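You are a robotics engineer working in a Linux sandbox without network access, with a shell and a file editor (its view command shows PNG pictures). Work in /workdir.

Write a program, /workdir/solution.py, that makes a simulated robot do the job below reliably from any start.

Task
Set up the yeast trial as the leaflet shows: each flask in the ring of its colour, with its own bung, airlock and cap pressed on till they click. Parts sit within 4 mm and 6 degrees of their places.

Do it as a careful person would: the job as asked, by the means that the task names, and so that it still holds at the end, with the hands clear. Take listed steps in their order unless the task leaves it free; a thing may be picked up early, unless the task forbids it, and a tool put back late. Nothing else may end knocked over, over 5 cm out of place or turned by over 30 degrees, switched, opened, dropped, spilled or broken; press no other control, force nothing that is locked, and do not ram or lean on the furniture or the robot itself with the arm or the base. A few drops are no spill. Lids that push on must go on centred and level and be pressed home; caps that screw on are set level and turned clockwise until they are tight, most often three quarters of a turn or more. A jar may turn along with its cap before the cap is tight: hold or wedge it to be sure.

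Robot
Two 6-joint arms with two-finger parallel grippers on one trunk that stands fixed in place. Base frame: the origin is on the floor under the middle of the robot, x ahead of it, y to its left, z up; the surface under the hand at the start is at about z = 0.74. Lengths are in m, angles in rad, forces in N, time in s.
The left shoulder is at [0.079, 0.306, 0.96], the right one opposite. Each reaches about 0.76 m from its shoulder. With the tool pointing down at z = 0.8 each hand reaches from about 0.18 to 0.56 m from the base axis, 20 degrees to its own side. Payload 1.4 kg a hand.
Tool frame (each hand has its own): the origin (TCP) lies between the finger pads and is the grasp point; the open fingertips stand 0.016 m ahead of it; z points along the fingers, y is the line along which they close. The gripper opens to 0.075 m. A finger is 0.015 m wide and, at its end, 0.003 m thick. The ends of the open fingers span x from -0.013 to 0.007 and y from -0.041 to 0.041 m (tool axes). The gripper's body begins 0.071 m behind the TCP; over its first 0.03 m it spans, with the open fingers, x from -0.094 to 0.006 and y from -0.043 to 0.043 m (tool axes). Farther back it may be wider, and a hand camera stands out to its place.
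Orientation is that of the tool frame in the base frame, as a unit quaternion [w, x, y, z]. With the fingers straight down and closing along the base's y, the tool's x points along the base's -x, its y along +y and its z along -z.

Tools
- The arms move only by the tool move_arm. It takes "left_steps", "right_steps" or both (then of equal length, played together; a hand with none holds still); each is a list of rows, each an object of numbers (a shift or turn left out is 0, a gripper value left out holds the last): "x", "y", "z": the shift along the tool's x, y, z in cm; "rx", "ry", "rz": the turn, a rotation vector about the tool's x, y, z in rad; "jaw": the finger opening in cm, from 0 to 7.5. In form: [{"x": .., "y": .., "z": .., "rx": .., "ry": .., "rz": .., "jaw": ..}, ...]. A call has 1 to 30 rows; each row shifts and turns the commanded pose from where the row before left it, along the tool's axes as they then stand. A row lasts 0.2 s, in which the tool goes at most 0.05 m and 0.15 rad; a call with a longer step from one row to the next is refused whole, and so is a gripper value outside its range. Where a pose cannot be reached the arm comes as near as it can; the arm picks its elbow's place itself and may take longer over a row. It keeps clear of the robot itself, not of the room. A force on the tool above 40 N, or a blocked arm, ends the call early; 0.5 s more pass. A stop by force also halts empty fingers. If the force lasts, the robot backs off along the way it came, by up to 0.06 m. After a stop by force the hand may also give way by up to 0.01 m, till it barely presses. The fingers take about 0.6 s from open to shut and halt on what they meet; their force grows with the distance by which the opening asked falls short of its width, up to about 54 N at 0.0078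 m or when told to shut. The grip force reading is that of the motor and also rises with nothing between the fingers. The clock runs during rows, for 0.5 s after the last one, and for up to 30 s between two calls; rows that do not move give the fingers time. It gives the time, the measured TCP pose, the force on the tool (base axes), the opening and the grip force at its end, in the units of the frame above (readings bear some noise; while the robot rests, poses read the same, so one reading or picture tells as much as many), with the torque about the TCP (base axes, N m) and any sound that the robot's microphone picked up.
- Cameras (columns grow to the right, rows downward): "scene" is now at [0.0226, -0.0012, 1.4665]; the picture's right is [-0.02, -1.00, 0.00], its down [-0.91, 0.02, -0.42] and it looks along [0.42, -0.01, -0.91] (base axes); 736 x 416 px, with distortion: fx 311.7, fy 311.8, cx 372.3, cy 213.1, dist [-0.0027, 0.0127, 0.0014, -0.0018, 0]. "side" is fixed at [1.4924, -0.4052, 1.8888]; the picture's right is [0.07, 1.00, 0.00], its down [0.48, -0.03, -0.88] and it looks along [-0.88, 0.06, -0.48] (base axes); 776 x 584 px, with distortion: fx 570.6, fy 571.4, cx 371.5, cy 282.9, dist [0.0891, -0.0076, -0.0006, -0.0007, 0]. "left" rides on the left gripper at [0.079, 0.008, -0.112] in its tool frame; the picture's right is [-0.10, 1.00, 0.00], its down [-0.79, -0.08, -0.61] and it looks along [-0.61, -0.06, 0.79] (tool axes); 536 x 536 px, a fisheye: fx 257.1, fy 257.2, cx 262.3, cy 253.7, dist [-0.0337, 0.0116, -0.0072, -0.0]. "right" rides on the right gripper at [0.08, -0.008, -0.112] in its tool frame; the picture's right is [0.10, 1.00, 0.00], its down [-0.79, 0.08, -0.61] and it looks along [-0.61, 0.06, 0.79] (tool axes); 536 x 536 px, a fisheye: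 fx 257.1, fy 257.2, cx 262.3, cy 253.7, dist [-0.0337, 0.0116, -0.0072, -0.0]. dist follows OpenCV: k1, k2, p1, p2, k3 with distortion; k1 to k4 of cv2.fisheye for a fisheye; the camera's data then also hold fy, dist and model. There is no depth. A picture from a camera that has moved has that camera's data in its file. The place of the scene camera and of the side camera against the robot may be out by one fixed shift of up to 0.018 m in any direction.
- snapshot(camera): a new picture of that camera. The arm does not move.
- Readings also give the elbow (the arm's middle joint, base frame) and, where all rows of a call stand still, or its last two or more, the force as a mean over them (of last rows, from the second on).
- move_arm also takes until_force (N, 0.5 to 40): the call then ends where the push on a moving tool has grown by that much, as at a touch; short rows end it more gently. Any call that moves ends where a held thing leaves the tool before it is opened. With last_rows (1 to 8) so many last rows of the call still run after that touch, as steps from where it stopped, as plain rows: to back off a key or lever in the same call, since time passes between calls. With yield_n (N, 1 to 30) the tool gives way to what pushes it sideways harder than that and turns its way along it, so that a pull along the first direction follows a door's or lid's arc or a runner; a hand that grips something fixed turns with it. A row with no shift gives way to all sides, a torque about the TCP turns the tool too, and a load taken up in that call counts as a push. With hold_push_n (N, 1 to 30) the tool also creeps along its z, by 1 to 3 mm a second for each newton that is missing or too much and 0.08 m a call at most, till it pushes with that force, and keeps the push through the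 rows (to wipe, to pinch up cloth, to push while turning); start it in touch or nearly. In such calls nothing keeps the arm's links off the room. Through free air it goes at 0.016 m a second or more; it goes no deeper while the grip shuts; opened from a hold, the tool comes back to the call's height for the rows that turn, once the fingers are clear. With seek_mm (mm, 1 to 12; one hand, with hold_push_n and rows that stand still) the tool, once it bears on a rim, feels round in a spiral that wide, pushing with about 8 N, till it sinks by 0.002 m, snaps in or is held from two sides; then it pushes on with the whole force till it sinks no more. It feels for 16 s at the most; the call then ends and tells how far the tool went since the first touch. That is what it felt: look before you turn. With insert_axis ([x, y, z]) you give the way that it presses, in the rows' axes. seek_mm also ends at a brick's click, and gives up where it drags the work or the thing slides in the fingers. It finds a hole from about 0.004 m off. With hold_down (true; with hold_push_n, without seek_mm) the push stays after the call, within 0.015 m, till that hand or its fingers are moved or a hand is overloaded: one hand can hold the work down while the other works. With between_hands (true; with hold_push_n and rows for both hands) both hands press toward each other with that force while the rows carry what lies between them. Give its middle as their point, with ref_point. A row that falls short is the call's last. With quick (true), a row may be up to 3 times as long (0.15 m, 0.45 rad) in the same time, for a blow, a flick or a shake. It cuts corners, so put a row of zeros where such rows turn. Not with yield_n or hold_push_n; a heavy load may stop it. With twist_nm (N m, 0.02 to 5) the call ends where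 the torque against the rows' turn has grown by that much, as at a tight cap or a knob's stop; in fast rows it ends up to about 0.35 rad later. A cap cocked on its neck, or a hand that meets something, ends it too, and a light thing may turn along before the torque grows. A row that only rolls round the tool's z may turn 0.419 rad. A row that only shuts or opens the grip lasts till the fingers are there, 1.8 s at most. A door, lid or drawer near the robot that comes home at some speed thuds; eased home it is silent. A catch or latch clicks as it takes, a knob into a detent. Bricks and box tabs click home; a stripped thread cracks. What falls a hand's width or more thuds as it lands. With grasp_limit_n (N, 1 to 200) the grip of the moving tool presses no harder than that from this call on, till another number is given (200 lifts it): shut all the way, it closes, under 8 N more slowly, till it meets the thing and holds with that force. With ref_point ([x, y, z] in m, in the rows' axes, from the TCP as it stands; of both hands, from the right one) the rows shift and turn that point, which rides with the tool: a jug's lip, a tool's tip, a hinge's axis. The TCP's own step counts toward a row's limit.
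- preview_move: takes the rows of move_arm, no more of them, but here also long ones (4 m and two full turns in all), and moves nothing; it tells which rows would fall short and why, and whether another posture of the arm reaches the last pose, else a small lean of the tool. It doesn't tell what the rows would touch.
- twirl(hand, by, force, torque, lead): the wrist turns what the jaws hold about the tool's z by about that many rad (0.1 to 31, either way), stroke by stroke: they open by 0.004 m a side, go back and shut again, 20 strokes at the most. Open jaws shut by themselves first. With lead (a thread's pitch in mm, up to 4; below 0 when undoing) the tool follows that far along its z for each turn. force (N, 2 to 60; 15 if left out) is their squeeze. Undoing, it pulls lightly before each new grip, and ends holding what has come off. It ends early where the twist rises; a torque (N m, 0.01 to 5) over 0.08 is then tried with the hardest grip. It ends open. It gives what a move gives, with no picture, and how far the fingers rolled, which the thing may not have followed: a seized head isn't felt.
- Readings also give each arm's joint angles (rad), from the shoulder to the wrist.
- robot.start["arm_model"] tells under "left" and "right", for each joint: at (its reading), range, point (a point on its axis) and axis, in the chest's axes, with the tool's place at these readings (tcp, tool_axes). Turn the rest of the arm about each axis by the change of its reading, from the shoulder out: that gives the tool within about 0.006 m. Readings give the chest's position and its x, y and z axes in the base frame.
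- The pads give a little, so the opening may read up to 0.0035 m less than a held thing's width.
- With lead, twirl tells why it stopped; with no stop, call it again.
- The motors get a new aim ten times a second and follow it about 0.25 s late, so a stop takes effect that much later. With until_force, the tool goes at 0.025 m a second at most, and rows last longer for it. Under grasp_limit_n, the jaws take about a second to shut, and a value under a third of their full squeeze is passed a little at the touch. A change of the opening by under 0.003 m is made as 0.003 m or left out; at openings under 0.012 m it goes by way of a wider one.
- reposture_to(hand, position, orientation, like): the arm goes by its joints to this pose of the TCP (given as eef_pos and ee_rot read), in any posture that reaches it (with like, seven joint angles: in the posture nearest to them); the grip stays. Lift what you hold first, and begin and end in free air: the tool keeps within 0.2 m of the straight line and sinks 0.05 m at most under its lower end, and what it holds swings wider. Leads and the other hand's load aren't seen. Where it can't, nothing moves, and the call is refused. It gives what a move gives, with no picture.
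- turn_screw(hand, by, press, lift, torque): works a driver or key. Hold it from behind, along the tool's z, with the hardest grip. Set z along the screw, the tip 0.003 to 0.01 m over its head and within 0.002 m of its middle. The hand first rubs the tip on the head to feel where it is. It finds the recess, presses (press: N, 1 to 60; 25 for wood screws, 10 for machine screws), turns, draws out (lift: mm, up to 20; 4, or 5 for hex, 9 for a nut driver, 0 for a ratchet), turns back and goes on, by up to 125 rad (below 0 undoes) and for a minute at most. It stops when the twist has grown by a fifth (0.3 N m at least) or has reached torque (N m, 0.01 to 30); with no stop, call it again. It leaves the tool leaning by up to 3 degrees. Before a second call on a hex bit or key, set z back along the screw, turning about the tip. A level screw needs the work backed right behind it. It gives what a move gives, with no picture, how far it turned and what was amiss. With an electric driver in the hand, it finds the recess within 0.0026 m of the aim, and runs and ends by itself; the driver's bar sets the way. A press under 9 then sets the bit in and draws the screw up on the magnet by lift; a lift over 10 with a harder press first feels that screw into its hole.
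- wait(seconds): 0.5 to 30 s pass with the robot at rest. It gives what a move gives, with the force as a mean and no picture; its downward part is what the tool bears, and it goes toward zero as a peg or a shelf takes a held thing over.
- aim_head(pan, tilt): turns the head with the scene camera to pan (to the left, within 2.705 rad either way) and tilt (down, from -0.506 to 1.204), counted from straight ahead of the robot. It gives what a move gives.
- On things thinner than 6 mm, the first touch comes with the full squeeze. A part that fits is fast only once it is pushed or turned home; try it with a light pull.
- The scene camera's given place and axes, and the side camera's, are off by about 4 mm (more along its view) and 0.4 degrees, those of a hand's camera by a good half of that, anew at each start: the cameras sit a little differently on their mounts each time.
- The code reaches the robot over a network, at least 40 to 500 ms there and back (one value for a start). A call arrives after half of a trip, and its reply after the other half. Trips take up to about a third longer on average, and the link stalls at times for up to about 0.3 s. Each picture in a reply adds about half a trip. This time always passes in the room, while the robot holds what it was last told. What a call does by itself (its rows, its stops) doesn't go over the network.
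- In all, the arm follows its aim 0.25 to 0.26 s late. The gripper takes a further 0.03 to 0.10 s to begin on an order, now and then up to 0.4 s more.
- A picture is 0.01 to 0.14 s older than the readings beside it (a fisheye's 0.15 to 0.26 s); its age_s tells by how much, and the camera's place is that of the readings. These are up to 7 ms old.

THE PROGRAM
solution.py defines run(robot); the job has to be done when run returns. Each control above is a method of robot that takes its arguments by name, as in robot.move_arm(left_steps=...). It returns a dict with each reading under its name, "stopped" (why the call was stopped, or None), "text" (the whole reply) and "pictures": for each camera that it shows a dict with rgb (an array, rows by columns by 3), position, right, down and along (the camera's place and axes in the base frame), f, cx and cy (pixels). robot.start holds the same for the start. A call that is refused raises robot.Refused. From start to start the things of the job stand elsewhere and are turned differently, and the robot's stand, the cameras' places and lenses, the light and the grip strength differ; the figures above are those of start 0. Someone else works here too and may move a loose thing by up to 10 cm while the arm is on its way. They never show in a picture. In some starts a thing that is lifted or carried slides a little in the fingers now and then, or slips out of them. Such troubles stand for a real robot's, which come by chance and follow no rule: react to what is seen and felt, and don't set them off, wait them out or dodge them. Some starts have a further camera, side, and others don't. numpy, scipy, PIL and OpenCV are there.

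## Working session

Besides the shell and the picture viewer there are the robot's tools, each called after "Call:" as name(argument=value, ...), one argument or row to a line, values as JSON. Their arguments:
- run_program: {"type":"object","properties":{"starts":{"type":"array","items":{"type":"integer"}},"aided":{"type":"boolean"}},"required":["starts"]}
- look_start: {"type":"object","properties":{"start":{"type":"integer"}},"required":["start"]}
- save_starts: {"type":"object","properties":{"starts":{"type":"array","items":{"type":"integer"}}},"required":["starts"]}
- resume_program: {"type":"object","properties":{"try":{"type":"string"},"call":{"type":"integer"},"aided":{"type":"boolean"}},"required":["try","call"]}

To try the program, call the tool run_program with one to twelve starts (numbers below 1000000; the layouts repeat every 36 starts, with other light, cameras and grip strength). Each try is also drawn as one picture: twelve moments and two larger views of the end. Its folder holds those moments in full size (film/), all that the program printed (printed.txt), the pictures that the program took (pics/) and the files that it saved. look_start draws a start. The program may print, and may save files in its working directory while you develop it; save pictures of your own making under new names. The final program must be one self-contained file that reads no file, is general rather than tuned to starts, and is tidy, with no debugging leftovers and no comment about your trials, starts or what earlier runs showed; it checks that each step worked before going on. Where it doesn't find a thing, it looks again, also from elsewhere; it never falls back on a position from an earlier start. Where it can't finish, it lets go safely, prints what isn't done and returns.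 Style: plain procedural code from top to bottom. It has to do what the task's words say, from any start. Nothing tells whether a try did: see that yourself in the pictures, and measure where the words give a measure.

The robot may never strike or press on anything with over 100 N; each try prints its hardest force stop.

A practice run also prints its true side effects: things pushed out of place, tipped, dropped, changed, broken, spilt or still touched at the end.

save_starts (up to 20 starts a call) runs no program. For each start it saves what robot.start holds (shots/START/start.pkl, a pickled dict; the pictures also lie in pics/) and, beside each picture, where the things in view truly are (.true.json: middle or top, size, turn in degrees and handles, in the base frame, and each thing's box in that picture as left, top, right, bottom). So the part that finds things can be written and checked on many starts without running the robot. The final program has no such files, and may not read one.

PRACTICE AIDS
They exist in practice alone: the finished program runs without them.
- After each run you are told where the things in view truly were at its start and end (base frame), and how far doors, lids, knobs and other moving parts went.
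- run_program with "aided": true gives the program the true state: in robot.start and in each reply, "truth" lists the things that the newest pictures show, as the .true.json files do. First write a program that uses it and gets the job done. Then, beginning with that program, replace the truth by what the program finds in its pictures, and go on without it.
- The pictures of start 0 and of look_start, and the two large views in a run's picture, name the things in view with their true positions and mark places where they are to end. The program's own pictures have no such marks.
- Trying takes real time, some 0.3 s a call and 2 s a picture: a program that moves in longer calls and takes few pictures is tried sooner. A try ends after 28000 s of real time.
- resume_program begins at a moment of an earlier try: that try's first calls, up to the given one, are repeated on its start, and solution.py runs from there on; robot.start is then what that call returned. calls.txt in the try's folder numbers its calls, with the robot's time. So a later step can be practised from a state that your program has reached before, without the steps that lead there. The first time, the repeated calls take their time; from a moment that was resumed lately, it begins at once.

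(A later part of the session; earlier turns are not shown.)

```bash
cd /workdir && cut -c1-220 runs/017_start2/log.txt | sed -n '170,260p'; sed -n '/^27[7-9] /,/^295 /p' runs/017_start2/c.txt | cut -c1-200
```

```text
  #549 move_arm ['heard: snap']
  #551 move_arm ["left hand out of reach, approached as far as the arm can: row 3 (row 3: the arm can't take that pose from this posture; short by 0.006 m and 0.017 rad"]
  pressed True Fmax 17.0 calls 11 gap 0.0314 [-2.5 -1.3 -3.5  0.3  0.2]
PRINT Trying again: a straight move is out of reach
CK 554
== red bung left gam 60 cost 1.8 gap 51   t=821.2
  look#558 l br34/1.00 [3.3mm 1.8d] ([0.611, 0.121, 0.872], 0)
  look#561 l br43/1.00 [0.6mm 0.2d] ([0.611, 0.121, 0.872], 0)
  look#564 l br49/0.96 [0.8mm 0.5d] ([0.611, 0.121, 0.872], 0)
  grasped 0.0325 10.4 [ 1.5 -0.   0.6]
  look#575 l fr68/0.07 br86/0.45 [0.2mm 0.6d] ([0.605, 0.125, 0.906], 2)
  look#578 l fr62/0.02 br86/0.47 [0.1mm 0.2d] [0.6mm 0.0d] ([0.62, 0.107, 0.924], 6)
PRINT Trying again: the red flask is not where it was
  lower from [-1.   2.6 13.3 -1.1 -1.7]
  lowered 15.1 [ 3.8  0.6 13.4 -0.9 -1.3]
  look#589 l fr50/0.20 br54/0.31 [0.0mm 0.0d] ([0.588, 0.123, 0.876], 18)
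SEARCH 590 ['red flask']
  missing []
PRINT Trying again: no bung can be taken
PRINT Trying again: no bung can be taken
PRINT Trying again: no bung can be taken
PRINT Trying again: no bung can be taken
PRINT Trying again: no bung can be taken
PRINT Trying again: no bung can be taken
PRINT Trying again: no bung can be taken
PRINT Trying again: no bung can be taken
PRINT Stopped: too many tries
PRINT Not done: red bung, red airlock, yellow airlock, blue airlock, red cap, yellow cap, blue cap
278 move_arm {'left_steps': 3} 410.0 l [0.6092, 0.124, 0.9105] g0.033 f17.0 F[2.3, -0.4, 0.4] []
279 move_arm {'left_steps': 3} 411.3 l [0.6099, 0.1253, 0.9045] g0.033 f17.5 F[-12.3, 2.3, -2.6] []
280 move_arm {'left_steps': 3} 412.6 l [0.6094, 0.1223, 0.904] g0.033 f17.5 F[9.9, -1.5, 3.9] []
281 move_arm {'left_steps': 3} 413.8 l [0.6099, 0.1224, 0.9034] g0.033 f17.8 F[3.2, -0.7, 2.6] []
282 move_arm {'left_steps': 2} 415.2 l [0.6101, 0.1238, 0.9051] g0.033 f17.5 F[11.7, -2.3, 1.9] []
283 move_arm {'left_steps': 4, 'grasp_limit_n': 34} 416.7 l [0.6101, 0.1238, 0.9044] g0.0328 f31.4 F[2.9, -0.1, 1.2] []
284 move_arm {'left_steps': 3} 417.9 l [0.6102, 0.1252, 0.9006] g0.0328 f31.3 F[-6.5, 1.5, 3.1] []
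285 move_arm {'left_steps': 3} 419.2 l [0.6096, 0.1248, 0.8951] g0.0328 f31.8 F[-6.0, 1.0, 5.8] []
286 move_arm {'left_steps': 3} 420.4 l [0.6091, 0.1248, 0.8943] g0.0328 f31.7 F[1.9, -0.4, 9.8] []
287 move_arm {'left_steps': 3} 421.7 l [0.6085, 0.1264, 0.8918] g0.0328 f31.7 F[-6.8, 1.0, 10.7] []
288 move_arm {'left_steps': 3} 423.2 l [0.6073, 0.1265, 0.8908] g0.0328 f32.0 F[-7.9, 1.1, 12.7] []
289 move_arm {'left_steps': 3} 424.9 l [0.6145, 0.1215, 0.8983] g0.0328 f32.5 F[1.2, -1.1, 0.1] ['stopped in row 3 (left hand): the arm was blocked; the commanded pose is now the measured one']
290 move_arm {'left_steps': 2} 426.0 l [0.6144, 0.1218, 0.898] g0.0328 f32.2 F[-0.8, 0.4, 1.4] []
291 move_arm {'left_steps': 2} 427.0 l [0.6143, 0.1218, 0.898] g0.0328 f32.0 F[-1.1, 0.2, 0.0] []
292 move_arm {'left_steps': 4} 428.7 l [0.6096, 0.1239, 0.8955] g0.0518 f0.0 F[-2.0, 1.1, 0.0] []
293 move_arm {'left_steps': 6} 430.5 l [0.5812, 0.1403, 0.9278] g0.0518 f0.0 F[9.9, -2.5, 0.4] []
294 wait {'seconds': 0.5} 431.6 l [0.5812, 0.14, 0.9272] g0.0518 f0.0 F[3.8, -1.1, 0.1] r [0.6182, 0.017, 0.9067] g0.075 f0.1 F[0.4, 0.1, -0.7] []
296 wait {'seconds': 0.5} 433.2 l [0.5811, 0.14, 0.9272] g0.0518 f0.0 F[2.7, -0.8, -0.1] r [0.6182, 0.017, 0.9067] g0.075 f0.0 F[-0.1, 0.2, -0.3] []
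298 move_arm {'left_steps': 15} 437.4 l [0.2158, 0.4647, 0.9943] g0.075 f0.0 F[2.0, 0.3, -1.5] []
299 move_arm {'right_steps': 21} 442.3 r [0.215, -0.459, 0.9788] g0.075 f0.1 F[1.2, -1.0, 2.2] []
300 move_arm {'left_steps': 4} 444.6 l [0.214, 0.4651, 0.9938] g0.051 f0.0 F[1.1, 0.8, 0.1] []
301 move_arm {'left_steps': 16} 448.5 l [0.5664, 0.1112, 0.9172] g0.051 f0.1 F[-9.9, 5.7, -1.8] []
302 wait {'seconds': 0.5} 449.6 l [0.5676, 0.111, 0.9182] g0.051 f0.2 F[-2.3, 1.4, -0.5] r [0.2146, -0.4594, 0.9788] g0.075 f0.1 F[0.3, 0.0, 0.1] []
304 move_arm {'left_steps': 4} 451.5 l [0.5893, 0.1121, 0.9136] g0.051 f0.0 F[-10.1, 3.9, -1.2] []
305 wait {'seconds': 0.5} 452.6 l [0.5892, 0.1119, 0.9139] g0.051 f0.0 F[-2.9, 1.7, -1.0] r [0.2146, -0.4593, 0.9788] g0.075 f0.2 F[1.2, -0.3, 0.0] []
307 move_arm {'left_steps': 5} 454.6 l [0.606, 0.1209, 0.8985] g0.051 f0.0 F[-4.0, 1.6, 0.4] []
308 wait {'seconds': 0.5} 455.7 l [0.6061, 0.1209, 0.8987] g0.051 f0.0 F[-2.9, 1.0, -0.2] r [0.2146, -0.4593, 0.9788] g0.075 f0.0 F[0.5, 0.2, 1.1] []
310 move_arm {'left_steps': 2} 457.1 l [0.609, 0.1195, 0.8978] g0.051 f0.1 F[-2.5, 0.5, 0.0] []
311 move_arm {'left_steps': 2} 458.1 l [0.6066, 0.1203, 0.8954] g0.051 f0.0 F[6.1, -2.4, 1.5] []
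312 move_arm {'left_steps': 2} 459.2 l [0.6061, 0.1203, 0.8954] g0.051 f0.1 F[-3.1, 1.0, -1.1] []
313 move_arm {'left_steps': 2} 460.2 l [0.6057, 0.12, 0.8934] g0.051 f0.1 F[0.6, 0.1, 1.0] []
314 move_arm {'left_steps': 2} 461.3 l [0.6056, 0.1191, 0.8953] g0.051 f0.0 F[2.5, -1.4, -0.1] []
315 move_arm {'left_steps': 4, 'grasp_limit_n': 15} 463.9 l [0.6067, 0.1197, 0.8962] g0.0328 f13.3 F[2.1, -0.4, 0.2] []
316 wait {'seconds': 0.8} 465.4 l [0.6067, 0.1197, 0.8962] g0.0328 f13.6 F[1.7, -0.8, 0.4] r [0.2145, -0.4593, 0.9788] g0.075 f0.1 F[0.9, -0.6, 1.0] []
317 move_arm {'left_steps': 3} 466.6 l [0.6053, 0.119, 0.8963] g0.0328 f13.3 F[6.8, -3.0, 0.8] []
318 move_arm {'left_steps': 4, 'grasp_limit_n': 34} 468.1 l [0.6057, 0.1199, 0.8957] g0.0322 f31.1 F[0.4, 0.2, 0.0] []
319 move_arm {'left_steps': 16} 471.9 l [0.6081, 0.121, 0.8948] g0.0322 f30.5 F[-1.2, 0.4, 4.3] []
320 move_arm {'left_steps': 3} 473.1 l [0.608, 0.1214, 0.8942] g0.0322 f30.6 F[9.5, -4.5, 7.9] []
321 move_arm {'left_steps': 3} 474.4 l [0.6065, 0.121, 0.8922] g0.0322 f30.8 F[-2.3, 1.6, 9.0] []
322 move_arm {'left_steps': 3} 475.6 l [0.6059, 0.1215, 0.8903] g0.0322 f30.4 F[-3.3, 1.5, 10.9] []
323 move_arm {'left_steps': 2} 476.7 l [0.6052, 0.1207, 0.8895] g0.0322 f30.7 F[1.2, -0.5, 15.0] []
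324 move_arm {'left_steps': 2} 477.9 l [0.6044, 0.1203, 0.8887] g0.0322 f30.7 F[6.7, -2.3, 16.5] []
325 move_arm {'left_steps': 2} 479.4 l [0.6132, 0.1211, 0.896] g0.0322 f31.0 F[-0.7, -1.0, 1.5] ['stopped in row 2 (left hand): the arm was blocked; the commanded pose is now the measured one']
326 move_arm {'left_steps': 2} 480.5 l [0.613, 0.1211, 0.8957] g0.0322 f30.3 F[-0.8, -0.1, 0.4] []
327 move_arm {'left_steps': 2} 481.6 l [0.6128, 0.1211, 0.8957] g0.0322 f30.3 F[-0.5, -0.5, 1.4] []
328 move_arm {'left_steps': 4} 483.2 l [0.6094, 0.1211, 0.8916] g0.0512 f0.1 F[1.0, -0.7, 1.3] []
329 move_arm {'left_steps': 6} 485.0 l [0.5752, 0.1148, 0.9204] g0.0512 f0.1 F[4.7, -1.1, -0.2] []
330 wait {'seconds': 0.5} 486.2 l [0.5754, 0.1147, 0.9222] g0.0512 f0.0 F[2.9, -1.2, 0.1] r [0.2147, -0.459, 0.9788] g0.075 f0.1 F[-0.2, 0.3, 0.2] []
332 move_arm {'left_steps': 16} 490.5 l [0.2175, 0.4694, 0.9914] g0.075 f0.0 F[-0.4, -2.1, -0.5] []
333 move_arm {'left_steps': 9} 493.0 l [0.3748, 0.2573, 0.954] g0.075 f0.2 F[-6.8, 1.1, -2.7] []
335 move_arm {'left_steps': 9} 495.7 l [0.4515, 0.2427, 0.9564] g0.075 f0.0 F[-5.7, 0.8, -3.4] []
337 move_arm {'left_steps': 6} 497.9 l [0.4407, 0.0526, 0.964] g0.075 f0.0 F[2.7, -1.4, 1.6] []
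339 move_arm {'left_steps': 5} 499.8 l [0.3639, 0.0576, 0.9584] g0.075 f0.1 F[-2.0, 1.6, -2.7] []
341 move_arm {'left_steps': 14} 503.5 l [0.2193, 0.4696, 0.986] g0.075 f0.1 F[3.7, 3.3, 2.2] []
342 move_arm {'right_steps': 15} 507.2 r [0.4439, -0.0566, 0.9679] g0.075 f0.0 F[-5.6, -5.1, -2.5] []
344 move_arm {'right_steps': 15} 512.6 r [0.216, -0.4596, 0.979] g0.075 f0.1 F[3.3, -1.6, 1.1] []
345 move_arm {'left_steps': 4} 514.6 l [0.2192, 0.4694, 0.9857] g0.0515 f0.1 F[0.6, 1.4, -0.4] []
346 move_arm {'left_steps': 8} 516.9 l [0.4252, 0.5017, 0.8319] g0.0515 f0.0 F[0.9, 0.2, -0.1] []
347 wait {'seconds': 0.5} 518.0 l [0.4253, 0.5015, 0.8319] g0.0515 f0.0 F[-0.7, -0.4, -0.1] r [0.2157, -0.4596, 0.9789] g0.075 f0.1 F[1.5, -0.7, 0.7] []
349 move_arm {'left_steps': 6} 520.2 l [0.4478, 0.5029, 0.8066] g0.0515 f0.1 F[-2.8, -0.8, 1.4] []
350 wait {'seconds': 0.5} 521.3 l [0.448, 0.5026, 0.8067] g0.0515 f0.1 F[-2.2, -0.3, 0.1] r [0.2157, -0.4596, 0.9789] g0.075 f0.0 F[1.0, -1.0, -0.2] []
352 move_arm {'left_steps': 4} 523.1 l [0.4529, 0.5078, 0.786] g0.0515 f0.1 F[-2.0, -1.1, 0.4] []
353 wait {'seconds': 0.5} 524.2 l [0.4529, 0.5078, 0.7861] g0.0515 f0.1 F[-2.9, -1.6, -0.1] r [0.2156, -0.4596, 0.9789] g0.075 f0.1 F[1.5, -1.2, 0.5] []
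355 move_arm {'left_steps': 2} 525.5 l [0.4559, 0.5115, 0.7863] g0.0515 f0.0 F[-2.7, -0.4, 0.4] []
356 move_arm {'left_steps': 2} 526.5 l [0.4548, 0.5105, 0.7853] g0.0515 f0.1 F[-4.7, -1.2, 0.3] []
357 move_arm {'left_steps': 4, 'grasp_limit_n': 15} 529.4 l [0.4562, 0.5114, 0.7855] g0.0297 f12.4 F[0.0, -0.3, 0.5] []
358 wait {'seconds': 0.8} 530.9 l [0.4562, 0.5114, 0.7855] g0.0297 f11.5 F[-0.5, -0.5, 0.4] r [0.2155, -0.4595, 0.9788] g0.075 f0.1 F[0.2, 0.1, 0.9] []
359 move_arm {'left_steps': 2} 532.0 l [0.4562, 0.5114, 0.7855] g0.0297 f11.8 F[-1.0, -0.3, -0.3] []
360 move_arm {'left_steps': 7} 534.0 l [0.4588, 0.5111, 0.8366] g0.0297 f11.5 F[-2.1, -1.6, -1.1] []
361 wait {'seconds': 0.5} 535.2 l [0.4588, 0.5111, 0.8366] g0.0297 f11.9 F[-0.9, -0.2, -0.7] r [0.2155, -0.4595, 0.9788] g0.075 f0.0 F[0.8, -0.9, 0.1] []
363 move_arm {'left_steps': 13} 538.7 l [0.5175, 0.098, 0.9493] g0.0297 f11.7 F[6.6, -2.1, 1.6] []
364 wait {'seconds': 0.5} 539.9 l [0.5175, 0.098, 0.9489] g0.0297 f12.0 F[-0.9, 0.3, -0.9] r [0.2156, -0.4591, 0.9787] g0.075 f0.0 F[1.1, -0.6, -0.2] []
366 move_arm {'left_steps': 5} 542.0 l [0.5146, 0.1023, 0.9203] g0.0311 f19.0 F[11.1, -4.3, 3.0] []
367 move_arm {'right_steps': 20} 547.0 r [0.5294, -0.0, 0.9079] g0.075 f0.0 F[3.7, 0.9, -3.9] []
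368 wait {'seconds': 0.5} 548.2 l [0.5144, 0.1023, 0.9201] g0.0319 f17.8 F[1.0, -1.2, -0.6] r [0.5293, 0.0007, 0.9071] g0.075 f0.1 F[-1.1, 0.2, 0.3] []
370 wait {'seconds': 0.5} 549.8 l [0.5144, 0.1022, 0.9202] g0.0319 f18.4 F[0.5, -0.7, -1.0] r [0.5293, 0.0007, 0.9071] g0.075 f0.0 F[-1.5, -0.7, 0.3] []
372 move_arm {'left_steps': 2} 551.3 l [0.5143, 0.1027, 0.914] g0.0319 f17.7 F[10.4, -3.4, 1.4] []
373 move_arm {'left_steps': 2} 552.4 l [0.5171, 0.1043, 0.9173] g0.0319 f18.1 F[-7.5, 3.1, -3.6] []
374 move_arm {'left_steps': 2} 553.5 l [0.5185, 0.1072, 0.9169] g0.0319 f17.4 F[-11.1, 4.1, -3.5] []
375 move_arm {'left_steps': 2} 554.5 l [0.5172, 0.1042, 0.9157] g0.0319 f17.9 F[9.1, -3.3, 1.9] []
376 wait {'seconds': 0.5} 555.7 l [0.5176, 0.1055, 0.915] g0.0319 f18.3 F[0.7, -0.6, 0.6] r [0.5293, 0.0008, 0.9072] g0.075 f0.0 F[-1.3, 0.0, 1.1] []
378 move_arm {'left_steps': 3} 557.4 l [0.5171, 0.1049, 0.9117] g0.0319 f18.1 F[6.0, -2.1, 2.3] []
379 move_arm {'left_steps': 3} 558.6 l [0.5169, 0.1038, 0.9081] g0.0319 f17.6 F[0.5, -0.3, 0.6] []
380 move_arm {'left_steps': 3} 559.9 l [0.5175, 0.1046, 0.9051] g0.0319 f17.9 F[6.1, -2.4, 3.9] []
381 move_arm {'left_steps': 3} 561.1 l [0.5174, 0.1048, 0.904] g0.0319 f17.4 F[-3.1, 1.5, 1.6] []
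382 move_arm {'left_steps': 3} 562.3 l [0.5177, 0.1048, 0.9037] g0.0319 f17.6 F[2.1, -0.7, 4.5] []
383 move_arm {'left_steps': 3} 563.6 l [0.5179, 0.1048, 0.903] g0.0319 f17.7 F[2.7, -0.9, 4.3] []
384 move_arm {'left_steps': 4} 565.0 l [0.5168, 0.1045, 0.9047] g0.0319 f18.3 F[1.1, -0.1, 0.0] []
385 move_arm {'left_steps': 4, 'grasp_limit_n': 34} 566.5 l [0.5168, 0.1048, 0.9051] g0.0316 f32.6 F[-1.8, 0.8, -0.7] []
386 move_arm {'left_steps': 4} 567.9 l [0.5161, 0.1041, 0.8973] g0.0316 f31.8 F[-7.8, 3.3, 2.1] []
387 move_arm {'left_steps': 2} 569.0 l [0.5158, 0.1045, 0.8966] g0.0316 f31.7 F[3.6, -1.3, 7.5] []
388 move_arm {'left_steps': 2} 570.0 l [0.515, 0.1047, 0.8953] g0.0316 f31.8 F[-3.3, 2.8, 7.3] []
389 move_arm {'left_steps': 2} 571.0 l [0.5142, 0.1051, 0.8941] g0.0316 f31.3 F[-2.3, 1.7, 11.2] []
390 move_arm {'left_steps': 2} 572.1 l [0.5138, 0.1053, 0.8931] g0.0316 f31.8 F[1.0, -0.2, 14.1] []
391 move_arm {'left_steps': 2} 573.1 l [0.5136, 0.1057, 0.8923] g0.0316 f31.4 F[1.9, 0.0, 15.5] []
392 move_arm {'left_steps': 2} 574.1 l [0.5133, 0.1056, 0.8916] g0.0316 f32.1 F[-3.3, 2.5, 16.0] []
393 move_arm {'left_steps': 2} 575.2 l [0.5122, 0.1067, 0.8864] g0.0316 f32.1 F[3.5, -1.3, 18.9] ['heard: snap']
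394 move_arm {'left_steps': 6} 577.0 l [0.5157, 0.1046, 0.8909] g0.0316 f32.1 F[-5.8, 2.2, 4.1] []
395 move_arm {'left_steps': 3} 578.4 l [0.5161, 0.1037, 0.8924] g0.0316 f32.0 F[8.6, -4.2, 0.4] []
396 move_arm {'left_steps': 2} 579.4 l [0.5162, 0.1047, 0.8919] g0.0316 f31.4 F[-1.3, 0.6, -2.3] []
397 move_arm {'left_steps': 4} 581.0 l [0.5089, 0.1064, 0.891] g0.0518 f0.1 F[-2.6, 0.9, -0.6] []
398 move_arm {'left_steps': 6} 582.9 l [0.494, 0.1122, 0.9341] g0.0518 f0.1 F[1.4, -0.3, -0.6] []
399 wait {'seconds': 0.5} 584.0 l [0.4941, 0.1122, 0.934] g0.0518 f0.0 F[0.0, -0.1, -1.3] r [0.5295, 0.001, 0.9073] g0.075 f0.0 F[-1.0, 0.3, 0.8] []
401 wait {'seconds': 0.5} 585.7 l [0.4942, 0.1122, 0.9341] g0.0518 f0.0 F[-0.2, -1.0, -1.7] r [0.5295, 0.001, 0.9073] g0.075 f0.2 F[-0.3, -0.2, -0.2] []
403 move_arm {'right_steps': 20} 591.2 r [0.2182, -0.4604, 0.9778] g0.075 f0.0 F[1.8, -1.6, 0.4] []
404 move_arm {'left_steps': 4} 592.7 l [0.4943, 0.1125, 0.9355] g0.0518 f0.2 F[1.4, -0.6, -1.1] []
405 move_arm {'left_steps': 9} 595.2 l [0.572, 0.1097, 0.9341] g0.0518 f0.0 F[-6.6, 4.3, -0.1] []
406 wait {'seconds': 0.5} 596.3 l [0.5718, 0.109, 0.9347] g0.0518 f0.1 F[-0.5, 0.4, 0.5] r [0.2182, -0.4603, 0.9777] g0.075 f0.0 F[1.1, -0.7, 0.3] []
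408 move_arm {'left_steps': 5} 598.4 l [0.5875, 0.1136, 0.9104] g0.0518 f0.0 F[-2.4, 2.3, 0.1] []
409 wait {'seconds': 0.5} 599.5 l [0.5875, 0.1136, 0.9104] g0.0518 f0.1 F[-3.0, 1.0, 0.8] r [0.2182, -0.4603, 0.9777] g0.075 f0.1 F[1.1, 0.1, 1.4] []
411 move_arm {'left_steps': 4} 601.4 l [0.6057, 0.1199, 0.8968] g0.0518 f0.0 F[-11.5, 4.6, -1.8] []
412 wait {'seconds': 0.5} 602.5 l [0.6057, 0.1197, 0.8973] g0.0518 f0.1 F[-2.9, 0.2, -0.5] r [0.2181, -0.4603, 0.9777] g0.075 f0.1 F[1.8, -0.8, 0.3] []
414 move_arm {'left_steps': 2} 604.1 l [0.6069, 0.1195, 0.8956] g0.0518 f0.1 F[-8.8, 4.9, -0.7] []
415 move_arm {'left_steps': 2} 605.2 l [0.6068, 0.122, 0.8938] g0.0518 f0.0 F[2.9, -1.6, 0.3] []
416 move_arm {'left_steps': 2} 606.2 l [0.606, 0.1212, 0.8931] g0.0518 f0.1 F[-9.0, 5.1, -1.4] []
417 move_arm {'left_steps': 2} 607.3 l [0.6058, 0.1226, 0.8941] g0.0518 f0.2 F[-7.2, 3.1, -1.6] []
418 move_arm {'left_steps': 2} 608.4 l [0.6071, 0.1209, 0.8971] g0.0518 f0.0 F[-0.1, -0.2, 0.4] []
419 move_arm {'left_steps': 4, 'grasp_limit_n': 15} 611.0 l [0.6075, 0.121, 0.8989] g0.0328 f9.9 F[-0.3, 0.7, -0.7] []
420 wait {'seconds': 0.8} 612.4 l [0.6075, 0.121, 0.8989] g0.0328 f10.6 F[-1.4, 0.5, 1.4] r [0.2179, -0.4602, 0.9776] g0.075 f0.0 F[0.2, -0.3, 0.0] []
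421 move_arm {'left_steps': 3} 613.7 l [0.6052, 0.1203, 0.8989] g0.0328 f10.8 F[-1.9, 2.1, 0.0] []
422 move_arm {'left_steps': 4, 'grasp_limit_n': 34} 615.1 l [0.6057, 0.1203, 0.899] g0.0322 f30.8 F[0.5, -0.1, 0.7] []
423 move_arm {'left_steps': 15} 618.8 l [0.6087, 0.1203, 0.8997] g0.0322 f31.1 F[9.6, -4.8, 5.9] []
< truncated lines 151-199 >
...ove_arm {'left_steps': 2} 702.2 l [0.424, 0.0912, 0.8925] g0.0316 f31.9 F[-4.4, 2.8, 12.1] []
482 move_arm {'left_steps': 2} 703.2 l [0.4234, 0.0898, 0.8922] g0.0316 f32.1 F[2.0, -1.6, 15.5] []
483 move_arm {'left_steps': 2} 704.3 l [0.423, 0.0901, 0.8915] g0.0316 f32.4 F[-0.3, 0.9, 15.9] []
484 move_arm {'left_steps': 2} 705.3 l [0.4228, 0.0904, 0.8909] g0.0316 f32.1 F[-0.1, 1.2, 18.2] []
485 move_arm {'left_steps': 2} 706.4 l [0.4227, 0.0907, 0.8875] g0.0319 f31.7 F[0.4, -0.6, 19.0] ['heard: snap']
486 move_arm {'left_steps': 6} 708.2 l [0.4236, 0.0892, 0.8899] g0.0316 f32.0 F[1.8, 0.2, 1.7] []
487 move_arm {'left_steps': 3} 709.5 l [0.4245, 0.089, 0.8909] g0.0316 f32.4 F[1.0, 0.7, -1.6] []
488 move_arm {'left_steps': 2} 710.5 l [0.4248, 0.0894, 0.891] g0.0316 f31.5 F[2.1, -0.4, -2.0] []
489 move_arm {'left_steps': 4} 712.1 l [0.4171, 0.0924, 0.8906] g0.0518 f0.1 F[-0.7, 0.1, -0.4] []
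490 move_arm {'left_steps': 6} 714.0 l [0.4068, 0.0991, 0.9394] g0.0518 f0.0 F[-1.5, 0.5, -1.4] []
491 wait {'seconds': 0.5} 715.1 l [0.4068, 0.0991, 0.9393] g0.0518 f0.1 F[-0.8, -0.3, -0.4] r [0.3295, 0.048, 0.9045] g0.075 f0.1 F[-1.4, -0.6, -0.1] []
493 wait {'seconds': 0.5} 716.7 l [0.4069, 0.0991, 0.9394] g0.0518 f0.1 F[-0.5, 0.1, -0.4] r [0.3295, 0.048, 0.9045] g0.075 f0.1 F[-0.1, -0.8, 1.4] []
495 move_arm {'right_steps': 30} 724.6 r [0.2714, -0.4528, 0.9538] g0.075 f0.1 F[3.8, 0.4, -0.6] []
496 move_arm {'right_steps': 4} 726.0 r [0.2164, -0.4568, 0.9803] g0.075 f0.1 F[-0.3, 1.4, -1.4] []
497 move_arm {'left_steps': 4} 727.5 l [0.4074, 0.0987, 0.9398] g0.0518 f0.0 F[-0.5, -0.1, -1.0] []
498 move_arm {'left_steps': 21} 732.4 l [0.5713, 0.174, 0.889] g0.0518 f0.0 F[-1.4, -0.8, 2.5] []
499 wait {'seconds': 0.5} 733.6 l [0.5713, 0.1738, 0.8892] g0.0518 f0.2 F[0.2, -0.9, 0.9] r [0.2166, -0.4569, 0.9805] g0.075 f0.1 F[0.7, 0.8, 0.2] []
501 move_arm {'left_steps': 6} 735.9 l [0.5897, 0.1506, 0.8826] g0.0518 f0.0 F[-2.5, -0.2, 1.1] []
502 wait {'seconds': 0.5} 737.0 l [0.5897, 0.1507, 0.8827] g0.0518 f0.0 F[-1.7, 0.7, 1.6] r [0.2166, -0.457, 0.9806] g0.075 f0.0 F[0.8, 0.2, -1.2] []
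504 move_arm {'left_steps': 5} 739.1 l [0.6038, 0.1276, 0.8862] g0.0518 f0.1 F[-1.6, -0.2, 1.3] []
505 wait {'seconds': 0.5} 740.2 l [0.6038, 0.1276, 0.8863] g0.0518 f0.0 F[-2.3, 0.7, 0.5] r [0.2166, -0.457, 0.9807] g0.075 f0.1 F[1.4, -0.3, -1.0] []
507 move_arm {'left_steps': 2} 741.8 l [0.6046, 0.1276, 0.8849] g0.0518 f0.0 F[-2.1, 0.8, 1.0] []
508 move_arm {'left_steps': 2} 742.9 l [0.6058, 0.1269, 0.8864] g0.0518 f0.0 F[4.7, 0.9, -4.0] []
509 move_arm {'left_steps': 4, 'grasp_limit_n': 15} 745.6 l [0.606, 0.1266, 0.8878] g0.0333 f12.5 F[-1.7, 1.1, 0.3] []
510 wait {'seconds': 0.8} 747.0 l [0.606, 0.1266, 0.8878] g0.0333 f13.0 F[-0.5, 0.0, 0.0] r [0.2168, -0.4573, 0.9808] g0.075 f0.0 F[0.9, 0.1, -0.6] []
511 move_arm {'left_steps': 4} 748.4 l [0.6024, 0.1291, 0.8886] g0.0333 f12.7 F[3.5, -1.1, 0.0] []
512 move_arm {'left_steps': 4, 'grasp_limit_n': 34} 749.9 l [0.6022, 0.1285, 0.888] g0.0328 f31.0 F[1.7, -0.2, 0.5] []
513 move_arm {'left_steps': 10} 752.5 l [0.6016, 0.1308, 0.888] g0.0328 f31.6 F[-2.2, -2.6, 5.4] []
514 move_arm {'left_steps': 4} 753.9 l [0.6014, 0.1307, 0.8868] g0.0328 f31.1 F[1.4, -1.0, 6.7] []
515 move_arm {'left_steps': 4} 755.4 l [0.601, 0.131, 0.885] g0.0328 f31.7 F[2.5, -1.2, 8.4] []
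516 move_arm {'left_steps': 4} 757.7 l [0.6038, 0.1317, 0.8907] g0.0328 f30.9 F[-0.4, -1.0, 1.0] ['stopped in row 4 (left hand): the arm was blocked; the commanded pose is now the measured one']
517 move_arm {'left_steps': 2} 758.7 l [0.6037, 0.1317, 0.8905] g0.0328 f31.5 F[0.1, -0.6, -0.9] []
518 move_arm {'left_steps': 2} 759.8 l [0.6037, 0.1317, 0.8905] g0.0328 f31.3 F[0.7, -0.5, -0.2] []
519 move_arm {'left_steps': 4} 761.4 l [0.6034, 0.1317, 0.8901] g0.051 f0.0 F[0.9, 0.5, 0.0] []
520 move_arm {'left_steps': 6} 763.3 l [0.5741, 0.1735, 0.8802] g0.051 f0.0 F[2.0, -0.3, -1.9] []
521 wait {'seconds': 0.5} 764.4 l [0.5741, 0.1735, 0.8802] g0.051 f0.1 F[2.1, -0.1, -2.0] r [0.2168, -0.4574, 0.9809] g0.075 f0.1 F[0.2, 0.4, 0.2] []
523 move_arm {'left_steps': 21} 770.0 l [0.2242, 0.4699, 0.9863] g0.075 f0.0 F[-1.5, -1.2, -2.8] []
524 move_arm {'left_steps': 4} 772.6 l [0.2236, 0.4705, 0.9861] g0.051 f0.2 F[0.1, -0.3, -0.4] []
525 move_arm {'left_steps': 21} 777.5 l [0.5896, 0.1775, 0.9274] g0.051 f0.0 F[-13.1, -2.1, -3.4] []
526 wait {'seconds': 0.5} 778.6 l [0.5899, 0.1755, 0.9279] g0.051 f0.1 F[-3.2, -0.3, -0.2] r [0.2168, -0.4575, 0.9809] g0.075 f0.1 F[-0.7, -0.2, 0.9] []
528 move_arm {'left_steps': 6} 781.1 l [0.5977, 0.1385, 0.9171] g0.051 f0.0 F[-7.6, 0.6, -1.4] []
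529 wait {'seconds': 0.5} 782.2 l [0.5977, 0.1385, 0.9174] g0.051 f0.0 F[-3.1, 0.6, -0.2] r [0.2168, -0.4575, 0.9809] g0.075 f0.0 F[-0.1, 1.5, 0.0] []
531 move_arm {'left_steps': 4} 784.1 l [0.6044, 0.1253, 0.9031] g0.051 f0.1 F[-2.1, 0.9, -0.4] []
532 wait {'seconds': 0.5} 785.2 l [0.6044, 0.1253, 0.9032] g0.051 f0.1 F[-0.5, 0.7, -0.4] r [0.2168, -0.4575, 0.9809] g0.075 f0.1 F[0.1, -0.1, 0.0] []
534 move_arm {'left_steps': 2} 786.7 l [0.6033, 0.1233, 0.8968] g0.051 f0.1 F[0.4, 0.9, 0.7] []
535 move_arm {'left_steps': 2} 787.8 l [0.6047, 0.1244, 0.8942] g0.051 f0.0 F[3.6, 0.6, 1.1] []
536 move_arm {'left_steps': 2} 788.8 l [0.6037, 0.1242, 0.8942] g0.051 f0.0 F[8.8, -0.8, 0.1] []
537 move_arm {'left_steps': 2} 789.9 l [0.6046, 0.1237, 0.8999] g0.051 f0.1 F[10.4, -0.5, 0.5] []
538 move_arm {'left_steps': 2} 790.9 l [0.603, 0.1233, 0.9002] g0.051 f0.1 F[10.2, -1.1, 1.1] []
539 move_arm {'left_steps': 4, 'grasp_limit_n': 15} 793.8 l [0.6032, 0.1238, 0.9011] g0.0319 f11.2 F[3.8, 0.0, 3.0] []
540 wait {'seconds': 0.8} 795.2 l [0.6032, 0.1238, 0.9011] g0.0319 f10.3 F[3.2, 0.7, 1.6] r [0.2168, -0.4575, 0.9809] g0.075 f0.0 F[-1.0, 0.7, -0.9] []
541 move_arm {'left_steps': 4} 796.6 l [0.604, 0.1242, 0.9007] g0.0319 f11.1 F[-7.9, 0.6, -0.6] []
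542 move_arm {'left_steps': 4, 'grasp_limit_n': 34} 798.1 l [0.6038, 0.1237, 0.901] g0.0316 f31.0 F[2.5, -0.2, 1.6] []
543 move_arm {'left_steps': 19} 802.5 l [0.6067, 0.1285, 0.9003] g0.0316 f31.1 F[3.6, -0.9, 4.7] []
544 move_arm {'left_steps': 3} 803.8 l [0.6066, 0.1303, 0.8978] g0.0316 f31.1 F[-2.0, -0.3, 6.5] []
545 move_arm {'left_steps': 3} 805.0 l [0.6066, 0.1296, 0.8968] g0.0316 f31.3 F[-1.1, 0.0, 10.6] []
546 move_arm {'left_steps': 3} 806.2 l [0.6057, 0.1303, 0.895] g0.0316 f30.7 F[-4.8, -0.1, 12.0] []
547 move_arm {'left_steps': 2} 807.3 l [0.606, 0.1304, 0.8946] g0.0316 f31.0 F[1.0, 0.6, 15.0] []
548 move_arm {'left_steps': 2} 808.3 l [0.6056, 0.1306, 0.8932] g0.0316 f30.4 F[-5.9, -0.8, 14.7] []
549 move_arm {'left_steps': 2} 809.4 l [0.6054, 0.1314, 0.889] g0.0316 f31.2 F[-4.0, 0.7, 17.0] ['heard: snap']
550 move_arm {'left_steps': 8} 811.7 l [0.6065, 0.1303, 0.8933] g0.0314 f30.7 F[4.7, -1.3, 4.5] []
551 move_arm {'left_steps': 5} 813.0 l [0.6065, 0.1294, 0.8942] g0.0314 f30.8 F[1.2, 0.0, 3.2] ["left hand out of reach, approached as far as the arm can: row 3 (row 3: the arm can't take that pose fr
552 move_arm {'left_steps': 2} 814.0 l [0.6064, 0.129, 0.8942] g0.0314 f30.1 F[0.1, -0.4, 3.6] []
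553 move_arm {'left_steps': 4} 815.6 l [0.5981, 0.133, 0.8763] g0.0515 f0.1 F[-0.3, -0.3, 0.4] []
554 move_arm {'left_steps': 24} 821.2 l [0.2192, 0.462, 1.0014] g0.0745 f0.1 F[-2.1, -1.1, -2.4] []
555 move_arm {'left_steps': 4} 823.8 l [0.2181, 0.463, 1.0015] g0.0515 f0.0 F[0.7, 1.3, 0.6] []
556 move_arm {'left_steps': 17} 827.8 l [0.563, 0.1813, 0.8952] g0.0515 f0.0 F[3.0, 0.9, 1.3] []
557 wait {'seconds': 0.5} 829.0 l [0.5629, 0.1815, 0.8949] g0.0515 f0.0 F[-0.6, 0.7, 0.9] r [0.2168, -0.4575, 0.9809] g0.075 f0.0 F[-0.2, 0.3, -0.2] []
559 move_arm {'left_steps': 8} 831.7 l [0.5886, 0.1401, 0.8986] g0.0515 f0.1 F[-3.0, 0.0, -0.1] []
560 wait {'seconds': 0.5} 832.9 l [0.5886, 0.1402, 0.8988] g0.0515 f0.0 F[-1.7, 0.3, 0.9] r [0.2168, -0.4575, 0.9809] g0.075 f0.2 F[0.9, 0.8, 0.7] []
562 move_arm {'left_steps': 4} 834.9 l [0.6029, 0.1272, 0.8857] g0.0515 f0.2 F[-2.9, 0.6, 0.4] []
563 wait {'seconds': 0.5} 836.0 l [0.6029, 0.1272, 0.8858] g0.0515 f0.0 F[-3.0, -0.2, -0.6] r [0.2168, -0.4575, 0.9809] g0.075 f0.1 F[0.3, 0.1, -0.4] []
565 move_arm {'left_steps': 2} 837.5 l [0.6047, 0.1252, 0.8847] g0.0515 f0.0 F[-1.6, 0.5, 0.7] []
566 move_arm {'left_steps': 2} 838.6 l [0.6045, 0.1256, 0.8846] g0.0515 f0.0 F[-0.3, 0.8, -0.3] []
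567 move_arm {'left_steps': 2} 839.6 l [0.603, 0.1269, 0.8838] g0.0515 f0.0 F[4.3, -0.3, 0.6] []
568 move_arm {'left_steps': 2} 840.6 l [0.605, 0.1284, 0.8869] g0.0515 f0.0 F[-1.2, 0.1, 0.6] []
569 move_arm {'left_steps': 2} 841.7 l [0.605, 0.1265, 0.8907] g0.0515 f0.0 F[3.6, -0.5, -0.1] []
570 move_arm {'left_steps': 4, 'grasp_limit_n': 15} 844.5 l [0.6052, 0.127, 0.8906] g0.0325 f10.9 F[-1.2, -0.5, -0.2] []
571 wait {'seconds': 0.8} 846.0 l [0.6052, 0.127, 0.8906] g0.0325 f10.4 F[-0.5, 0.2, -0.3] r [0.2168, -0.4575, 0.9809] g0.075 f0.1 F[-0.2, 0.3, 0.9] []
572 move_arm {'left_steps': 2} 847.0 l [0.6049, 0.1272, 0.8905] g0.0325 f10.2 F[-0.1, 0.6, 0.6] []
573 move_arm {'left_steps': 7} 849.1 l [0.5992, 0.1288, 0.9266] g0.0319 f15.1 F[12.5, 0.3, -2.7] []
574 wait {'seconds': 0.5} 850.3 l [0.5995, 0.129, 0.9271] g0.0319 f15.3 F[3.4, 0.0, -2.9] r [0.2168, -0.4575, 0.9809] g0.075 f0.0 F[0.3, 0.2, -0.5] []
576 move_arm {'left_steps': 18} 855.4 l [0.6164, 0.1037, 0.9427] g0.0319 f14.7 F[1.1, 0.5, -1.4] []
577 wait {'seconds': 0.5} 856.5 l [0.6165, 0.104, 0.9429] g0.0319 f15.2 F[-2.7, 3.1, -4.1] r [0.2168, -0.4575, 0.9809] g0.075 f0.0 F[0.0, 0.1, -0.2] []
579 move_arm {'left_steps': 6} 859.1 l [0.6205, 0.1015, 0.9798] g0.0319 f15.0 F[-6.9, 5.3, -4.2] []
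580 move_arm {'left_steps': 13} 862.4 l [0.5747, 0.1359, 0.9313] g0.0319 f15.5 F[3.1, -0.6, -3.3] []
581 move_arm {'left_steps': 7} 864.4 l [0.6036, 0.1277, 0.9051] g0.0319 f14.6 F[-2.5, 0.0, -1.9] []
582 move_arm {'left_steps': 3} 865.7 l [0.6071, 0.1251, 0.905] g0.0319 f15.0 F[-3.3, 1.2, 1.0] []
583 move_arm {'left_steps': 3} 867.1 l [0.6082, 0.1242, 0.9058] g0.0319 f15.1 F[4.9, -1.2, -1.6] []
584 move_arm {'left_steps': 3} 868.3 l [0.608, 0.1242, 0.9053] g0.0319 f14.6 F[-0.5, 0.5, -1.6] []
585 move_arm {'left_steps': 6} 870.1 l [0.6078, 0.1239, 0.9036] g0.0319 f15.0 F[-3.1, 0.4, 1.6] []
586 move_arm {'left_steps': 4} 871.8 l [0.6028, 0.126, 0.8922] g0.051 f0.0 F[-1.9, 0.1, 0.5] []
587 move_arm {'left_steps': 6} 873.6 l [0.5621, 0.1466, 0.9065] g0.051 f0.1 F[3.2, -0.7, -0.8] []
588 wait {'seconds': 0.5} 874.8 l [0.5621, 0.1466, 0.9064] g0.051 f0.0 F[1.1, -1.0, -1.1] r [0.2168, -0.4575, 0.9809] g0.075 f0.1 F[-0.2, 0.4, 0.2] []
590 move_arm {'left_steps': 15} 879.2 l [0.2197, 0.463, 0.9979] g0.075 f0.1 F[-0.5, -1.5, -2.1] []
591 move_arm {'left_steps': 8} 881.4 l [0.3803, 0.2616, 0.9455] g0.075 f0.0 F[-4.4, 0.6, -1.4] []
593 move_arm {'left_steps': 9} 884.1 l [0.4531, 0.2445, 0.9521] g0.075 f0.0 F[-5.6, 0.2, -2.7] []
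595 move_arm {'left_steps': 6} 886.4 l [0.445, 0.0521, 0.9595] g0.075 f0.0 F[1.9, -0.5, 0.6] []
597 move_arm {'left_steps': 5} 888.3 l [0.3645, 0.0547, 0.9572] g0.075 f0.0 F[4.0, -0.8, 1.6] []
599 move_arm {'left_steps': 14} 892.0 l [0.2151, 0.4594, 0.995] g0.075 f0.0 F[4.6, 1.5, 3.5] []
600 move_arm {'right_steps': 15} 895.7 r [0.444, -0.0607, 0.966] g0.075 f0.1 F[-5.5, -4.1, -2.0] []
602 move_arm {'right_steps': 15} 902.6 r [0.2173, -0.4595, 0.9799] g0.075 f0.1 F[4.2, -2.6, 2.6] []
603 move_arm {'left_steps': 4} 904.1 l [0.2483, 0.4651, 0.9571] g0.075 f0.1 F[0.2, -0.4, -0.3] []
605 move_arm {'left_steps': 7} 906.6 l [0.4448, 0.4356, 0.9455] g0.075 f0.0 F[2.5, -0.2, 0.8] []
607 move_arm {'left_steps': 5} 908.5 l [0.3373, 0.4083, 0.953] g0.075 f0.0 F[6.6, 3.9, 2.6] []
609 move_arm {'left_steps': 5} 910.4 l [0.2628, 0.269, 0.9547] g0.075 f0.1 F[-1.4, 2.1, -1.2] []
611 move_arm {'left_steps': 8} 912.9 l [0.2501, 0.1142, 0.9536] g0.075 f0.0 F[-4.7, 4.6, -2.3] []
613 move_arm {'left_steps': 17} 917.2 l [0.2132, 0.4617, 0.9934] g0.075 f0.0 F[2.2, -1.1, 0.6] []
614 move_arm {'right_steps': 4} 918.7 r [0.2512, -0.4853, 0.961] g0.075 f0.1 F[-2.3, 2.2, -0.9] []
616 move_arm {'left_steps': 2} 920.0 l [0.2129, 0.4605, 0.9824] g0.075 f0.1 F[0.8, -0.9, 1.0] []
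617 move_arm {'right_steps': 7} 922.1 r [0.4451, -0.4502, 0.9671] g0.075 f0.1 F[-2.7, 0.6, -0.6] []
619 move_arm {'right_steps': 5} 924.1 r [0.3344, -0.429, 0.9604] g0.075 f0.0 F[5.6, -1.3, 0.9] []
621 move_arm {'right_steps': 6} 926.2 r [0.2646, -0.2851, 0.958] g0.075 f0.0 F[2.4, -0.3, 0.9] []
623 move_arm {'right_steps': 8} 928.8 r [0.3843, -0.2629, 0.9626] g0.075 f0.0 F[-4.0, -0.5, -2.1] []
625 move_arm {'right_steps': 8} 931.3 r [0.4556, -0.2563, 0.9647] g0.075 f0.1 F[-2.9, 1.0, -0.5] []
627 move_arm {'right_steps': 10} 934.2 r [0.2536, -0.1169, 0.958] g0.075 f0.0 F[1.1, 1.0, 0.3] []
629 move_arm {'right_steps': 8} 936.8 r [0.3627, -0.0561, 0.9623] g0.075 f0.1 F[-2.9, -3.2, -1.7] []
631 move_arm {'right_steps': 14} 949.6 r [0.2176, -0.4586, 0.9808] g0.075 f0.0 F[1.6, -3.0, 0.1] []
632 move_arm {'left_steps': 8} 951.9 l [0.3491, 0.4586, 0.9462] g0.075 f0.2 F[-7.4, -4.3, -2.7] []
634 move_arm {'left_steps': 7} 954.2 l [0.2408, 0.436, 0.9605] g0.075 f0.0 F[2.2, -0.5, -0.8] []
636 move_arm {'left_steps': 6} 956.3 l [0.4328, 0.4403, 0.9486] g0.075 f0.0 F[-8.4, -2.2, -3.2] []
638 move_arm {'left_steps': 10} 959.3 l [0.2344, 0.3081, 0.9534] g0.075 f0.1 F[-1.7, -1.3, -1.8] []
640 move_arm {'left_steps': 9} 962.0 l [0.4868, 0.231, 0.948] g0.075 f0.1 F[6.1, 0.2, 1.2] []
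642 move_arm {'left_steps': 5} 963.9 l [0.3569, 0.2215, 0.9543] g0.075 f0.0 F[6.0, -0.8, 1.8] []
644 move_arm {'left_steps': 13} 967.4 l [0.2167, 0.1306, 0.9579] g0.075 f0.0 F[1.8, -1.5, 1.0] []
646 move_arm {'left_steps': 7} 969.7 l [0.4195, 0.0998, 0.9548] g0.075 f0.0 F[-7.1, 4.2, -3.9] []
648 move_arm {'left_steps': 8} 972.3 l [0.366, 0.0908, 0.9564] g0.075 f0.2 F[-4.6, 2.9, -1.7] []
650 move_arm {'left_steps': 13} 975.8 l [0.2145, 0.4603, 0.9938] g0.075 f0.1 F[2.6, 1.0, 2.0] []
651 move_arm {'right_steps': 10} 978.5 r [0.4115, -0.4697, 0.9657] g0.075 f0.1 F[-3.3, 2.7, -2.5] []
653 move_arm {'left_steps': 2} 979.8 l [0.2131, 0.4589, 0.9828] g0.075 f0.1 F[-0.5, -4.4, -3.4] []
654 move_arm {'right_steps': 9} 982.4 r [0.2833, -0.4561, 0.9619] g0.075 f0.0 F[2.0, -2.4, 0.1] []
656 move_arm {'right_steps': 4} 984.2 r [0.3474, -0.4528, 0.9627] g0.075 f0.1 F[-3.8, 1.8, -1.9] []
658 move_arm {'right_steps': 7} 986.5 r [0.3658, -0.3044, 0.9614] g0.075 f0.0 F[2.9, -1.5, 0.8] []
660 move_arm {'right_steps': 12} 989.9 r [0.2315, -0.2496, 0.9578] g0.075 f0.1 F[-2.2, -0.9, -1.6] []
662 move_arm {'right_steps': 7} 992.2 r [0.4623, -0.2083, 0.9676] g0.075 f0.1 F[-4.0, -0.4, -1.3] []
664 move_arm {'right_steps': 6} 994.3 r [0.3981, -0.076, 0.9612] g0.075 f0.0 F[-5.3, -4.5, -2.5] []
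666 move_arm {'right_steps': 10} 997.2 r [0.242, -0.0688, 0.9594] g0.075 f0.1 F[3.5, 4.4, 2.2] []
668 move_arm {'right_steps': 9} 1000.0 r [0.4677, -0.0433, 0.9666] g0.075 f0.0 F[-1.0, -0.2, -0.1] []
670 move_arm {'right_steps': 16} 1023.0 r [0.2183, -0.4627, 0.981] g0.075 f0.2 F[2.7, -2.6, 1.8] []
```

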